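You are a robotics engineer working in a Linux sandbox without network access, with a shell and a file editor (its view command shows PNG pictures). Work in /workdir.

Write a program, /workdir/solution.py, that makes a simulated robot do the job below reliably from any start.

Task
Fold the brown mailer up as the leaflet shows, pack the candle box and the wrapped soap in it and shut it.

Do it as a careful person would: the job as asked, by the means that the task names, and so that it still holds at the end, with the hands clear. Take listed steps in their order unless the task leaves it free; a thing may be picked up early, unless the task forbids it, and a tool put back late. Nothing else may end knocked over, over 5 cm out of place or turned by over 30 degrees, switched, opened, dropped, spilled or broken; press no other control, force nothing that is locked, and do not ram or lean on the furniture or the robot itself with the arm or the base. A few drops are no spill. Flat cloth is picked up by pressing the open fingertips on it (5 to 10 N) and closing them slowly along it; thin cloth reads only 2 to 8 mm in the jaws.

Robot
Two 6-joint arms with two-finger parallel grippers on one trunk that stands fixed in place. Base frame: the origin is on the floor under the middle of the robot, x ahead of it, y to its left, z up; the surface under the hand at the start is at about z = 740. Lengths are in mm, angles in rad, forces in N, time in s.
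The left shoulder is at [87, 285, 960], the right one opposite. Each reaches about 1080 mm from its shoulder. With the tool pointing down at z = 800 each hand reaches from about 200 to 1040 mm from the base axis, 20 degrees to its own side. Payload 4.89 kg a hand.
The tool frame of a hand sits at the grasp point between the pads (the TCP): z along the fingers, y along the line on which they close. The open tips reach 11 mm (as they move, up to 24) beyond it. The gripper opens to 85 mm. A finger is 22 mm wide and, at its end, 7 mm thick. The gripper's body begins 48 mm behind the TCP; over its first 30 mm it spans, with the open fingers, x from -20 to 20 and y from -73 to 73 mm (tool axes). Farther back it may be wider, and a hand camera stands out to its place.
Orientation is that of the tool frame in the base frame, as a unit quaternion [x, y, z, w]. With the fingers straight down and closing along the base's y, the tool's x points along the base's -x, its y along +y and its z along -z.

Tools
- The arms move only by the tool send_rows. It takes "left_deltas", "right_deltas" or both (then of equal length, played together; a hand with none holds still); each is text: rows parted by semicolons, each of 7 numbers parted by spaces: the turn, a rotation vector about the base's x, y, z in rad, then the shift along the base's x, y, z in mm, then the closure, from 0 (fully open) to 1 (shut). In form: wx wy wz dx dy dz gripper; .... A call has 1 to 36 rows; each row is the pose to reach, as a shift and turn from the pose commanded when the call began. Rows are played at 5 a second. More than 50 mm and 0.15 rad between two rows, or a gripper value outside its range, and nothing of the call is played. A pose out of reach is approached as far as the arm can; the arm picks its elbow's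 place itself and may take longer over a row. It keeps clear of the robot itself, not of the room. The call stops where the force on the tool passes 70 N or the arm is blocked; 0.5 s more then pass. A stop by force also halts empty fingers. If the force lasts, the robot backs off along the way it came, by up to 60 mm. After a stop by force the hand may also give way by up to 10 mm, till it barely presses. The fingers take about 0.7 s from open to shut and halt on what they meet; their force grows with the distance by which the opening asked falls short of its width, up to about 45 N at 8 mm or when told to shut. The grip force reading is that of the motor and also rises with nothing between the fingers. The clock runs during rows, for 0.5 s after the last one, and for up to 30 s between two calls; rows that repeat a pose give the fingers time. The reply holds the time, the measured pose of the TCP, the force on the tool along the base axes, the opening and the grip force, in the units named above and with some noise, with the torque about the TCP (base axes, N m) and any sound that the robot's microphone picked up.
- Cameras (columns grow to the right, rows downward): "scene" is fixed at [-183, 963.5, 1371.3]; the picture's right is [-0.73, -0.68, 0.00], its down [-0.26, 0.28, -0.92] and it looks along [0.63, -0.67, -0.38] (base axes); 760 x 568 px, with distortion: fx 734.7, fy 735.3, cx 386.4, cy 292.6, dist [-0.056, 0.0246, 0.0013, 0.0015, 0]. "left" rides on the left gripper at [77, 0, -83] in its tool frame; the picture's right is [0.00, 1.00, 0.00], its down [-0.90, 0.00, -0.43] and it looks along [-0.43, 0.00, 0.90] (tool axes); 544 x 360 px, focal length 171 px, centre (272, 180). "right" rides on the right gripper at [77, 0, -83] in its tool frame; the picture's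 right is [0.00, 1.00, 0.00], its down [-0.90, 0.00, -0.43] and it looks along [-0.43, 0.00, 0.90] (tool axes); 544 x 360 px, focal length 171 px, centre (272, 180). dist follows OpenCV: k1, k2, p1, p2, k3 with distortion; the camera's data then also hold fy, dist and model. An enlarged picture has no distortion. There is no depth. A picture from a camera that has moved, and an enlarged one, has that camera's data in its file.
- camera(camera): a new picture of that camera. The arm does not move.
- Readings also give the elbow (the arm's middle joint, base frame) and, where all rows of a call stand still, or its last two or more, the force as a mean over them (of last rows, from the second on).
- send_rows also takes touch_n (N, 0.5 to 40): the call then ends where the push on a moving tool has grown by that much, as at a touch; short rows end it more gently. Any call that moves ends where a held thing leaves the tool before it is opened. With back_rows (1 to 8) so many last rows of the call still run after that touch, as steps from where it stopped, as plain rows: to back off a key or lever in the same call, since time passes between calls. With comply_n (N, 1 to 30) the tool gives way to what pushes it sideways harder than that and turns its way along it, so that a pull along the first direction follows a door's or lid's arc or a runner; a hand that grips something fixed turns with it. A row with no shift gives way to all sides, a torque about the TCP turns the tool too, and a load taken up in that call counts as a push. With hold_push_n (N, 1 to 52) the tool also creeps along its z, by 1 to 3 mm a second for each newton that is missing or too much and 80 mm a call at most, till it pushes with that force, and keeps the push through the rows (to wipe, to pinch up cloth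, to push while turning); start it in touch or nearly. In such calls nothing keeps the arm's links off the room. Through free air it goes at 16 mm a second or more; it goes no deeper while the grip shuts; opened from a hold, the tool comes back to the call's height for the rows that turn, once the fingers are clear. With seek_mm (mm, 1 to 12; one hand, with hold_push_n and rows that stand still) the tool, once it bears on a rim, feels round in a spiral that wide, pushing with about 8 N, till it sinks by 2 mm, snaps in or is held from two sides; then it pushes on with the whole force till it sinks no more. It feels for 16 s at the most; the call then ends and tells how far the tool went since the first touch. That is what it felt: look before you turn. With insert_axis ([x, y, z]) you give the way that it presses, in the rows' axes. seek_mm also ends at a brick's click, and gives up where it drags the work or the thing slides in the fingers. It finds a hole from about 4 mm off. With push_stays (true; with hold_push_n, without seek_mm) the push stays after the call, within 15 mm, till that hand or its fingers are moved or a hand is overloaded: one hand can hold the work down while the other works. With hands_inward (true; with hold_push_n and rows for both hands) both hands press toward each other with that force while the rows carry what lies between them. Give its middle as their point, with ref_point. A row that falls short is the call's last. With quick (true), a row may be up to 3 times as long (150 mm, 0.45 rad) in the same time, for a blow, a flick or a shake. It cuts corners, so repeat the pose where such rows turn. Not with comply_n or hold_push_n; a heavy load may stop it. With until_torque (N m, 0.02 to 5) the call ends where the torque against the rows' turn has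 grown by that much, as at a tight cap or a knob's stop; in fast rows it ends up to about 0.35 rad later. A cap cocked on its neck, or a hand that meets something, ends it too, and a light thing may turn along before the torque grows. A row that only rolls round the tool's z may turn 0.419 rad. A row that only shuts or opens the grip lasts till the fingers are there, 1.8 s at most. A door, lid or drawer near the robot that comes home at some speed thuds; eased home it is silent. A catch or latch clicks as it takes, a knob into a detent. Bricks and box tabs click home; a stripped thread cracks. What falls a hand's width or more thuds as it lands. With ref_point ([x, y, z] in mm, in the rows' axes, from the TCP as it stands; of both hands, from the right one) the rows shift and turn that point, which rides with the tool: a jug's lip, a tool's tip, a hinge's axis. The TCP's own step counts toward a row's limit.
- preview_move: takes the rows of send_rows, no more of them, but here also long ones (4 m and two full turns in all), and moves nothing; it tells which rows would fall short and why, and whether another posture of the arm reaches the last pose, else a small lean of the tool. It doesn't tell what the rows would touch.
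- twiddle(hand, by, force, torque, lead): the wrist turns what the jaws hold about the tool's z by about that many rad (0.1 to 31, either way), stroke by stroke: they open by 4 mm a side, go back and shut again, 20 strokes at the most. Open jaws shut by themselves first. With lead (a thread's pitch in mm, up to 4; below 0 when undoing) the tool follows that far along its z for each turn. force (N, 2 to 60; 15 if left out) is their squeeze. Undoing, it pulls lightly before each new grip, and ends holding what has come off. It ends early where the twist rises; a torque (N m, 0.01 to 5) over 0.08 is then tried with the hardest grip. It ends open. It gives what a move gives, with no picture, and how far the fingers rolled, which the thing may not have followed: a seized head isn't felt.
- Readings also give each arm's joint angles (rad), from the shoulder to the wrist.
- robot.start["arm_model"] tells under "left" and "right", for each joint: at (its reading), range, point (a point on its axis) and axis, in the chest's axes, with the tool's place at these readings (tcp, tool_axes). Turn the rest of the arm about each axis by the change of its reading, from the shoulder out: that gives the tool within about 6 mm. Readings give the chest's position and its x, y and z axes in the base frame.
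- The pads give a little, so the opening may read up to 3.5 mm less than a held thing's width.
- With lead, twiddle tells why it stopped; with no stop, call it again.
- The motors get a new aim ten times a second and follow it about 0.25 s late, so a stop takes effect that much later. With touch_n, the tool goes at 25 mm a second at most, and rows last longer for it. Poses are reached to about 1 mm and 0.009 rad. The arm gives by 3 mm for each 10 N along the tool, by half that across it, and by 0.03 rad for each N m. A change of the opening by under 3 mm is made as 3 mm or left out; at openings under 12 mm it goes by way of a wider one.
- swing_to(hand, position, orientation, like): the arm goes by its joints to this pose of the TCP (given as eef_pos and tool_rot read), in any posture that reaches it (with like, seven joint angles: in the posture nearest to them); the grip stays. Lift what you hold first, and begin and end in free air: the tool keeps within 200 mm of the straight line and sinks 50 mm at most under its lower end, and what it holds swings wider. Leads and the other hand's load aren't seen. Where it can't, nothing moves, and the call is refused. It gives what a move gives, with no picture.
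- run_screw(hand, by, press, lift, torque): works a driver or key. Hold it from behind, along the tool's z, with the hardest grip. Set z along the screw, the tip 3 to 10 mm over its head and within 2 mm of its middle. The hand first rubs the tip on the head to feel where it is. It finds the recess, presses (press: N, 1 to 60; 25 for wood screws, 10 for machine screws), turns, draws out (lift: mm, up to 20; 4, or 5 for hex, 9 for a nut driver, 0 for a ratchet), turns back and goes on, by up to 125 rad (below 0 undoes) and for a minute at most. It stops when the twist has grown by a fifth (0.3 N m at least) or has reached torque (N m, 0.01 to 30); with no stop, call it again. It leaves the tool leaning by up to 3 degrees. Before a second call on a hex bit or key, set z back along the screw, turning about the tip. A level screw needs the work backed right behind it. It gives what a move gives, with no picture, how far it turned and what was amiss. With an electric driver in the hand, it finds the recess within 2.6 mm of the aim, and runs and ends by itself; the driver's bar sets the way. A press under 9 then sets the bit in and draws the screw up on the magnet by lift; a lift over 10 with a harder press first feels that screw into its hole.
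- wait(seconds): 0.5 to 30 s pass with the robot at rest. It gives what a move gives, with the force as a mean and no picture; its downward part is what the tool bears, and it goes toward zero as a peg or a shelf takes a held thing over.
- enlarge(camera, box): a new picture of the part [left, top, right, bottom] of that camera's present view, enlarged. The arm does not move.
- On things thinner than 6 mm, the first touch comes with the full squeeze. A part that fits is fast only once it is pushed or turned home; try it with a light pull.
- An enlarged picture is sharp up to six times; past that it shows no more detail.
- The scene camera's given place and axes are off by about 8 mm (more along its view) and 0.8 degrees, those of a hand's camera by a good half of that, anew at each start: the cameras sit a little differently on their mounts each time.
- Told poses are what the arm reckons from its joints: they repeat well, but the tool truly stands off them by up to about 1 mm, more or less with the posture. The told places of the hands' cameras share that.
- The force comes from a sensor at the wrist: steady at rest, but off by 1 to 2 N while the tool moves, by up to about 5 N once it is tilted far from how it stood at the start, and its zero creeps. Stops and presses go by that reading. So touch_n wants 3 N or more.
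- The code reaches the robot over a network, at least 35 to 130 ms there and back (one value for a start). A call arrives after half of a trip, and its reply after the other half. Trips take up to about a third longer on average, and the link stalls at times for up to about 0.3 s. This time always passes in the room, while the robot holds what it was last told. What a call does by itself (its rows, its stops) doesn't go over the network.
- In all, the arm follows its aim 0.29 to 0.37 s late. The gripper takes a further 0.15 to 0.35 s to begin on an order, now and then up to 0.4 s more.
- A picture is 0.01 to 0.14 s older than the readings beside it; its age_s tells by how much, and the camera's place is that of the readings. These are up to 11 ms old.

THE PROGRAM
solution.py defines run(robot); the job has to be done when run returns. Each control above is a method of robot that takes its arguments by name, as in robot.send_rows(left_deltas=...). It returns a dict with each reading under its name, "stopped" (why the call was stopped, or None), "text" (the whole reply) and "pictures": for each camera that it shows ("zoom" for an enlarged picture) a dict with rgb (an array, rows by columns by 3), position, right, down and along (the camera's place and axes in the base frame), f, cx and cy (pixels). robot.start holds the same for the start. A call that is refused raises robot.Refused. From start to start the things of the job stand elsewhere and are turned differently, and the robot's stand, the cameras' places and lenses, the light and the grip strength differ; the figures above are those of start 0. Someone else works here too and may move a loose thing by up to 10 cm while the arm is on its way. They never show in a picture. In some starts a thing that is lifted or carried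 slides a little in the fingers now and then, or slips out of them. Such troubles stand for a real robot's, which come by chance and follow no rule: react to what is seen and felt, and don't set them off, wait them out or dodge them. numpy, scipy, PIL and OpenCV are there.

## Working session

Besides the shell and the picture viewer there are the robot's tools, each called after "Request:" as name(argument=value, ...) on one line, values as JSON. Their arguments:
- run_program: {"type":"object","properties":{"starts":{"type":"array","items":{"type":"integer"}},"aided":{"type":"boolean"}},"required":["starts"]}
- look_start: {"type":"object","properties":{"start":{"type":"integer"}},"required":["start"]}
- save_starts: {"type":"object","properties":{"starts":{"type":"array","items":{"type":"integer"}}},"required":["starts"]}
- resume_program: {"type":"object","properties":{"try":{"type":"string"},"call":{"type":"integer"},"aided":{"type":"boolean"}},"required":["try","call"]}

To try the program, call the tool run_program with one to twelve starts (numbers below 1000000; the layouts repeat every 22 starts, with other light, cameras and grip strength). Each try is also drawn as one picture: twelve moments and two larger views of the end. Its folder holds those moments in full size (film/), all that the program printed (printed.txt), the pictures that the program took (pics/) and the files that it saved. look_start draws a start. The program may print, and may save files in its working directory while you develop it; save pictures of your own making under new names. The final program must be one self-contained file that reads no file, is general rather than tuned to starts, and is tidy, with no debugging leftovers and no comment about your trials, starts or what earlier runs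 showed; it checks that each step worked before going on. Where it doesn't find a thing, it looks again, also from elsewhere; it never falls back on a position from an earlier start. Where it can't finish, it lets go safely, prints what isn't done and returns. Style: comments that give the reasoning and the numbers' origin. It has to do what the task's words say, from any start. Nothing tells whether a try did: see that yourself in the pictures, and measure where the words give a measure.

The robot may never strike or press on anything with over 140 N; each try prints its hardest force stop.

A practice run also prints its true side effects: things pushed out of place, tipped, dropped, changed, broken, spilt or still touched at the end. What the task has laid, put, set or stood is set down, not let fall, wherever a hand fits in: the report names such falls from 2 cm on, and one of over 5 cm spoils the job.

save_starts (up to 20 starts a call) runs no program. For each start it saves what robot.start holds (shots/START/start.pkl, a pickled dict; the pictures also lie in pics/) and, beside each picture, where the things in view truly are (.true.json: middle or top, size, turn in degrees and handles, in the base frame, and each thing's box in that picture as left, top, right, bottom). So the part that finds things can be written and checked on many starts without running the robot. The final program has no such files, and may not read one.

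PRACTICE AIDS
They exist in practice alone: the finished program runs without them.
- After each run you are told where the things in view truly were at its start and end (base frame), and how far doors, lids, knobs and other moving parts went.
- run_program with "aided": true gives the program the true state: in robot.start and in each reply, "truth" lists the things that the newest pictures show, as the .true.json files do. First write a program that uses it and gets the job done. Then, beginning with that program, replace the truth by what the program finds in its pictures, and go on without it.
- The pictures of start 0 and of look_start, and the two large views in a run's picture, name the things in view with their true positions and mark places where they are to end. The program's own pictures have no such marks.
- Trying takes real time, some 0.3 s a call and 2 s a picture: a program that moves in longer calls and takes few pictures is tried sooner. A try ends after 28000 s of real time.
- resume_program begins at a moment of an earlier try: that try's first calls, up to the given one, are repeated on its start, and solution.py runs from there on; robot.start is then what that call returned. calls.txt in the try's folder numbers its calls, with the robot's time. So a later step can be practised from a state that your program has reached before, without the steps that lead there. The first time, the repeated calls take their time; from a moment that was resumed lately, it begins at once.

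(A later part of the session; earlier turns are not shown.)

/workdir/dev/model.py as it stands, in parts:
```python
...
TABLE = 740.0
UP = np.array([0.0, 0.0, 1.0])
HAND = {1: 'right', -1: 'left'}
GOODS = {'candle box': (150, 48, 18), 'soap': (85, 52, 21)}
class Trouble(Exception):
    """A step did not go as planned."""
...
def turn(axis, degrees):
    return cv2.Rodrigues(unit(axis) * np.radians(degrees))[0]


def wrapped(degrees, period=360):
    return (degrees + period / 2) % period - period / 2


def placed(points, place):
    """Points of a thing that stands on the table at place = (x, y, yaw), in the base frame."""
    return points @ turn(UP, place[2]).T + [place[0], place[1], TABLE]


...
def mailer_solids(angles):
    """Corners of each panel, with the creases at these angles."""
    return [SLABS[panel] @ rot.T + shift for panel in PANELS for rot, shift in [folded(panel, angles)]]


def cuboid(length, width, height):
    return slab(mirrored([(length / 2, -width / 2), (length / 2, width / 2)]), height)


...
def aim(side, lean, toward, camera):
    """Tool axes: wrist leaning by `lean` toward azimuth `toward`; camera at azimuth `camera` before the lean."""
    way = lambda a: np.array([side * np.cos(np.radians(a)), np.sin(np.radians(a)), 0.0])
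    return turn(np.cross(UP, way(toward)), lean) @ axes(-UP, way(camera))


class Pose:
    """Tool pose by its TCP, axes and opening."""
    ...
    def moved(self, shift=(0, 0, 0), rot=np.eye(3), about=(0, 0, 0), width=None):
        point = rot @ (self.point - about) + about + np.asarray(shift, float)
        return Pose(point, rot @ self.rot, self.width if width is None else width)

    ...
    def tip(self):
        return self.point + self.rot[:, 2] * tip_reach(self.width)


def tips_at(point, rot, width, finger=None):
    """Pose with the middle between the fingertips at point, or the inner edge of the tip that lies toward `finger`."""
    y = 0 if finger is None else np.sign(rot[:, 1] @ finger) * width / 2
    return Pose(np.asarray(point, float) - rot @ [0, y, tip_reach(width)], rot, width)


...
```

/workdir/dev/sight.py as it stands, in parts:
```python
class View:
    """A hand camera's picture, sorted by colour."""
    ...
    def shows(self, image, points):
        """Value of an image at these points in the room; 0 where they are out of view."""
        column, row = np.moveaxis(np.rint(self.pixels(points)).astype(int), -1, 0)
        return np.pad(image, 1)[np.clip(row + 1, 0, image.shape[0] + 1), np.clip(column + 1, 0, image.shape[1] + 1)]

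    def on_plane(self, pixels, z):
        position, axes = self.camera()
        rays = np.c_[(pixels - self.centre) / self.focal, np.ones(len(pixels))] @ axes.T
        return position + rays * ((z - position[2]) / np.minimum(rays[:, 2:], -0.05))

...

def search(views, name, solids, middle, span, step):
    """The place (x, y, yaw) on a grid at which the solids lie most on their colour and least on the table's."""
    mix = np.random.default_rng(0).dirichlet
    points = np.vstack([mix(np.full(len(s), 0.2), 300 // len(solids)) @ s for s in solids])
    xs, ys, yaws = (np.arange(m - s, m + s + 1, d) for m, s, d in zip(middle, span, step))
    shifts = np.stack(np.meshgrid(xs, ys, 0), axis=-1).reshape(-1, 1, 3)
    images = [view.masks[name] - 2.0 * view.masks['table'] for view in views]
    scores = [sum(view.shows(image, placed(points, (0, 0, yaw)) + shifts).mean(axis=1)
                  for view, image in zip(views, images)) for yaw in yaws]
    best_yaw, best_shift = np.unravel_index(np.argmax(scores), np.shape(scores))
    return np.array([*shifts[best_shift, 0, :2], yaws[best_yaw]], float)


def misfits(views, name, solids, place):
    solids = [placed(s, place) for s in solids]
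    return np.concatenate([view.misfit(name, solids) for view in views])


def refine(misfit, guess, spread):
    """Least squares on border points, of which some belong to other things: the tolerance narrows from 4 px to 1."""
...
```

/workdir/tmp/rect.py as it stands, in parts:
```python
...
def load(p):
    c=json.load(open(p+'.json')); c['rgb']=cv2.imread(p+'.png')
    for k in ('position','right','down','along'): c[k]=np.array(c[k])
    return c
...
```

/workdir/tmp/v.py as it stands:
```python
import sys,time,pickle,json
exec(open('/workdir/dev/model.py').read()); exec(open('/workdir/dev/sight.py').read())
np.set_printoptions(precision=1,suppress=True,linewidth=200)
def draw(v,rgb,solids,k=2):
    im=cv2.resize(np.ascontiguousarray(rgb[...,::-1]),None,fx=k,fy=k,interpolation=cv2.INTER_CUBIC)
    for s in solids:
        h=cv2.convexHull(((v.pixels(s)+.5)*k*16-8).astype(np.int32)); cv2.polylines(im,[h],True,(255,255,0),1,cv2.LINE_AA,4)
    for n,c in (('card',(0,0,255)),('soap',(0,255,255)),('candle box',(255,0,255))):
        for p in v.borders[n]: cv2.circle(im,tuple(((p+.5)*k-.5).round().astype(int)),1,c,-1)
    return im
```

```bash
cd /workdir && sed -i '1i import re\n' dev/model.py && cat > dev/bot.py <<'E'


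class Job:
    """The robot's hands and cameras, and what is known about the things."""

    def __init__(self, robot):
        self.robot, self.reading, self.clicked = robot, robot.start, False
        self.told = {side: self.measured(side) for side in HAND}
        self.mounts = {side: np.zeros(6) for side in HAND}
        self.place, self.angles, self.goods, self.edge, self.views = None, {}, {}, None, []

    def read(self, side, name):
        return self.reading[f'{HAND[side]}_{name}']

    def measured(self, side):
        width = self.read(side, 'grip_width')
        rot = Rotation.from_quat(self.read(side, 'tool_rot')).as_matrix()
        return Pose(self.read(side, 'eef_pos'), rot, 0 if width < 12 else min(85, width))

    def resync(self, side):
        self.told[side] = self.measured(side).moved(width=self.told[side].width)

    def at(self, side, place=None):
        x, y, yaw = self.place if place is None else place
        return self.told[side].moved((-x, -y, -TABLE)).moved(rot=turn(UP, -yaw))

    def height(self, side):
        return self.measured(side).tip()[2] - TABLE

    def push(self, side):
        return self.read(side, 'ft_force')[2]

    def view(self, side):
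        return View(self.robot.camera(camera=HAND[side])['pictures'][HAND[side]], self.mounts[side])

    def rows(self, side, path, step, place):
        if (np.linalg.norm(self.read(side, 'ft_force')) < 3
                and np.linalg.norm(self.measured(side).point - self.told[side].point) > 2.5):
            self.resync(side)
        rows = [self.told[side]]
        for pose in path:
            a, b = rows[-1], pose.moved((*place[:2], TABLE), turn(UP, place[2]))
            swing = Rotation.from_matrix(b.rot @ a.rot.T).as_rotvec()
            count = int(max(np.linalg.norm(b.point - a.point) / step, np.linalg.norm(swing) / 0.14)) + 1
            rows += [Pose(a.point + k * (b.point - a.point), cv2.Rodrigues(k * swing)[0] @ a.rot,
                          a.width + k * (b.width - a.width)) for k in np.arange(1, count + 1) / count]
        return rows[1:]

    def deltas(self, side, rows):
        a = self.told[side]
        return ';'.join(' '.join(f'{v:.4f}' for v in (*Rotation.from_matrix(b.rot @ a.rot.T).as_rotvec(),
                                                      *(b.point - a.point), np.clip(1 - b.width / 85, 0, 1)))
                        for b in rows)

    def go(self, paths, step=45, hold=0, place=None, **options):
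        """Move the hands along paths given in the mailer's frame, or in that of `place`. Tells if a touch ended it."""
        rows = {side: self.rows(side, path, step, self.place if place is None else place)
                for side, path in paths.items()}
        count = max(map(len, rows.values())) + hold
        rows = {side: own + own[-1:] * (count - len(own)) for side, own in rows.items()}
        first = 0
        while first < count:
            part = {side: own[first:first + 36] for side, own in rows.items()}
            reply = self.reading = self.robot.send_rows(
                **{f'{HAND[side]}_deltas': self.deltas(side, own) for side, own in part.items()}, **options)
            self.clicked |= 'click' in reply['text']
            stop = re.search(r'stopped in row (\d+).*', reply['text'])
            short = re.search(r'.*out of reach.*', reply['text'])
            for side, own in part.items():
                self.told[side] = own[min(int(stop[1]), len(own)) - 1 if stop else -1]
                if reply['stopped'] or short or 'hold_push_n' in options:
                    self.resync(side)
            if stop and 'as much as was asked' in stop[0]:
                return True
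            if stop and 'held thing left' in stop[0]:
                first += int(stop[1]) - (0 if first + int(stop[1]) < count else 1 if int(stop[1]) > 1 else 0)
            elif reply['stopped'] or short:
                raise Trouble(reply['stopped'] or short[0])
            else:
                first += 36
        return False
E
cat > dev/looks.py <<'E'


def standby(side):
    return tips_at([side * 290, -30, 210], aim(side, 15, 0, -90), 85)


def find_good(views, name):
    """Place of a good on the table, or None."""
    length, width, height = GOODS[name]
    blobs = []
    for view in views:
        mask = cv2.morphologyEx(view.masks[name].astype(np.uint8), cv2.MORPH_CLOSE, np.ones((5, 5)))
        for contour in cv2.findContours(mask, cv2.RETR_EXTERNAL, cv2.CHAIN_APPROX_NONE)[0]:
            outline = view.on_plane(contour[:, 0], TABLE + height / 2)[:, :2]
            (x, y), (a, b), yaw = cv2.minAreaRect(outline.astype(np.float32))
            if x < 1150 and abs(y) < 620 and 0.6 < max(a, b) / length < 1.6 and 0.5 < min(a, b) / width < 2:
                blobs.append((cv2.contourArea(contour), view, (x, y, yaw if a > b else yaw + 90)))
    if not blobs:
        return None
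    _, view, place = max(blobs, key=lambda blob: blob[0])
    return refine(lambda x: misfits([view], name, [cuboid(length, width, height)], x), place, np.array([15., 15, 15]))


def find_edge(views):
    """The table's front edge: where, in line with the robot, the green begins."""
    xs = np.arange(300, 800, 2.0)
    cells = np.stack(np.meshgrid(xs, np.arange(-400, 401, 10), TABLE), axis=-1)[:, :, 0]
    green = np.mean([view.shows(view.masks['table'], cells) for view in views], axis=(0, 1))
    return xs[np.argmax(green > green.max() / 3)]


def cost(views, angles, place):
    return np.minimum(misfits(views, 'card', mailer_solids(angles), place) ** 2, 9).sum()


def fit_mailer(views, angles, place):
    """Place and crease angles that bring the model's outline onto the card's."""
    hinges = list(angles)
    x = refine(lambda x: misfits(views, 'card', mailer_solids(dict(zip(hinges, x[3:]))), x[:3]),
               [*place, *angles.values()], np.array([30, 30, 15] + [1.5] * len(hinges)))
    return x[:3], dict(zip(hinges, x[3:]))


def find_mailer(views, angles, middle, span, step):
    fits = [fit_mailer(views, angles, place) for place in search(views, mailer_solids(angles), middle, span, step)]
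    return min(fits, key=lambda fit: cost(views, fit[1], fit[0]))


def seen_well(views, angles, place):
    return np.sum(abs(misfits(views, 'card', mailer_solids(angles), place)) < 3) > 120


def survey(job):
    for x, y in ((680, 190), (740, 340), (600, 260)):
        job.go({s: [tips_at([s * y, 0, 290], aim(s, 10, 90, -90), 85)] for s in HAND}, hold=1, place=(x, 0, -90))
        job.views = views = [job.view(side) for side in HAND]
        job.edge = find_edge(views)
        job.place, _ = find_mailer(views, {}, (750, 0, 0), (300, 400, 175), (20, 20, 10))
        job.goods = {name: find_good(views, name) for name in GOODS}
        if seen_well(views, {}, job.place) and all(place is not None for place in job.goods.values()):
            return
    raise Trouble('the blank and both goods are not all to be seen')


def calibrate(job):
    views = []
    for x, y, z, lean, toward, camera in ((190, 60, 230, 8, 180, 20), (60, -90, 250, 20, 0, -150), (290, -30, 210, 15, 0, -90)):
        x = max(x, 150)
        job.go({s: [tips_at([s * x, y, z], aim(s, lean, toward, camera), 85)] for s in HAND}, hold=1)
        views += [job.view(side) for side in HAND]

    def misfit(x):
        job.mounts[1][:], job.mounts[-1][:] = x[3:9], x[9:]
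        return misfits(views, 'card', mailer_solids({}), x[:3])

    x = refine(misfit, [*job.place, *np.zeros(12)], np.array([30, 30, 15] + [5, 5, 5, 0.5, 0.5, 0.5] * 2))
    misfit(x)
    job.place, job.edge = x[:3], find_edge(views[-2:])


def look(job, expected={}):
    """Find the mailer anew, and measure the creases that were just worked."""
    job.go({side: [standby(side)] for side in HAND}, hold=1, place=(*job.place[:2], -90))
    job.views = views = [job.view(side) for side in HAND]
    job.angles.update(expected)
    place, angles = find_mailer(views, job.angles, job.place, (120, 120, 30), (12, 12, 6))
    for hinge, wanted in expected.items():
        angles[hinge] = min(range(-40, 121, 5), key=lambda a: cost(views, {**angles, hinge: a}, place) + ((a - wanted) / 8) ** 2)
    job.place, job.seen = fit_mailer(views, angles, place)
E
python3 - <<'E'
s=open('/workdir/dev/sight.py').read()
a=s.index('def search'); b=s.index('def misfits')
s=s[:a]+'''def search(views, solids, middle, span, step):
    """The few places (x, y, yaw) on a grid at which the solids lie most on card and least on the table."""
    mix = np.random.default_rng(0).dirichlet
    points = np.vstack([mix(np.full(len(s), 0.1), 16) @ s for s in solids])
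    xs, ys, yaws = (np.arange(m - s, m + s + 1, d) for m, s, d in zip(middle, span, step))
    shifts = np.stack(np.meshgrid(xs, ys, 0), axis=-1).reshape(-1, 1, 3)
    images = [view.masks['card'] - 1.0 * view.masks['table'] for view in views]
    scores = np.array([sum(view.shows(image, placed(points, (0, 0, yaw)) + shifts).mean(axis=1)
                           for view, image in zip(views, images)) for yaw in yaws])
    best = np.pad(scores.max(axis=1), 1, constant_values=-np.inf)
    peaks = np.flatnonzero((best[1:-1] >= best[:-2]) & (best[1:-1] > best[2:]) & (best[1:-1] > best.max() - 0.3))
    return [(*shifts[scores[k].argmax(), 0, :2], yaws[k]) for k in peaks]


'''+s[b:]
open('/workdir/dev/sight.py','w').write(s)
E
cat >> tmp/v.py <<'E'
exec(open('/workdir/dev/looks.py').read())
E
cat > tmp/c.py <<'E'
exec(open('/workdir/tmp/v.py').read())
for s in range(22):
    st=pickle.load(open(f'shots/{s}/start.pkl','rb')); T={}
    for c in ('scene','left','right'):
        for t in json.load(open(f'shots/{s}/pics/000_{c}.true.json'))['things']: T[t['name']]=t
    t0=time.time()
    V=[View(st['pictures'][h],np.zeros(6)) for h in ('left','right')]
    q,_=find_mailer(V,{},(750,0,0),(300,400,175),(20,20,10))
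    tr=lambda n:np.array([*T[n]['centre'][:2],T[n]['yaw']])
    G=[find_good(V,n) for n in GOODS]
    print(s,find_edge(V),wrapped(q-tr('brown mailer')),seen_well(V,{},q),[None if g is None else wrapped(g-tr(n),180) for g,n in zip(G,('candle box','wrapped soap'))],'%.1f'%(time.time()-t0))
E
python3 tmp/c.py
```

```text
0 552.0 [ 0.9  4.4 -0.6] True [array([-2.7,  6. , -0.3]), array([-0. ,  1.6, -0.7])] 3.2
1 506.0 [-0.9  3.8  0.2] True [array([ 4.3, -9.3, -0.1]), array([ 2.9, -4.3,  0.6])] 3.8
2 454.0 [ 2.4  3.8 -0.1] True [array([-4. , -5.1,  0.2]), array([ 4.9,  4.3, -0.1])] 3.1
3 550.0 [ 1.3 -3.4  1.3] True [array([14.5, 19.4, -0. ]), array([ 6.7, -4. , -0.1])] 2.3
4 496.0 [ 1.6 -0.5 -0.7] True [array([  2.9, -10.1,   0.2]), array([0.4, 1.7, 0.3])] 3.6
5 552.0 [-3.3 -0.6  0.8] True [array([ -8.8, -10. ,   0.6]), array([  7.3, -10.2,  -0.8])] 3.2
6 550.0 [-8.   2.8 -0.1] True [array([2.1, 0.7, 0.1]), array([ 3.4, -7.7, -0.5])] 2.2
7 460.0 [ 3.7  4.5 -0. ] True [array([-0.7, -4.5,  0.8]), array([ 5.8, -5.3, -0.4])] 2.6
8 600.0 [ 1.4 -0.9 -0.9] True [array([-7. ,  1.3,  0. ]), array([  2.5, -11.5,  -0.3])] 2.5
9 552.0 [-1.2 -1.9 -0.8] True [array([ 5.1,  8.5, -0.2]), array([-2.5,  2.3, -0.1])] 3.7
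10 504.0 [-1.1  6.3 -0.8] True [array([ 0.5,  2.6, -0.7]), array([ 1. , -0.1, -0.5])] 3.4
11 504.0 [ 0.4 -2.2 -0.8] True [array([ 0.6,  9.3, -0.5]), array([-1.1,  0.5,  0.1])] 2.5
12 554.0 [ 1.1  6.2 -0.4] True [array([ 0.8,  7.1, -0.3]), array([ 3.3, -1.7, -0.3])] 2.5
13 502.0 [-5.4  3.7  0.2] True [array([ 7.2, 11.9,  0.4]), array([ 3.4, -2.1, -0.2])] 4.0
14 540.0 [-11.1   4.5  -0.2] True [array([-13.6,   9.5,   0.7]), array([-8.5,  4. ,  0.7])] 3.3
15 502.0 [-2.4 -0.3  0.6] True [array([-0.4,  2.8,  0. ]), array([-1.5,  5.6,  3.3])] 3.0
16 586.0 [-0.2 -2.5 -1.6] True [array([1.2, 7.2, 0.1]), array([ 0. , -3.6, -0.3])] 3.6
17 546.0 [-1.2 -4.1 -0.6] True [None, array([-3.5, -3.9, -0.1])] 2.8
18 548.0 [-0.3  5.   0.8] True [array([-5.5,  5.5,  0.8]), array([ 6.2, -4.6,  0.4])] 3.1
19 598.0 [ 3.9 -0.6 -0. ] True [array([ 4.4, -0.2, -0. ]), array([-4.4, 10.4,  1.5])] 2.2
20 454.0 [-0.7  4.3  0.3] True [array([0.3, 3.3, 0.2]), array([-3.2,  4.3, -0. ])] 4.0
21 504.0 [ 0.4 -2.5  0.2] True [array([11.4, 13.5, -1.4]), array([ 4.9, -1.7,  0.4])] 3.1
```

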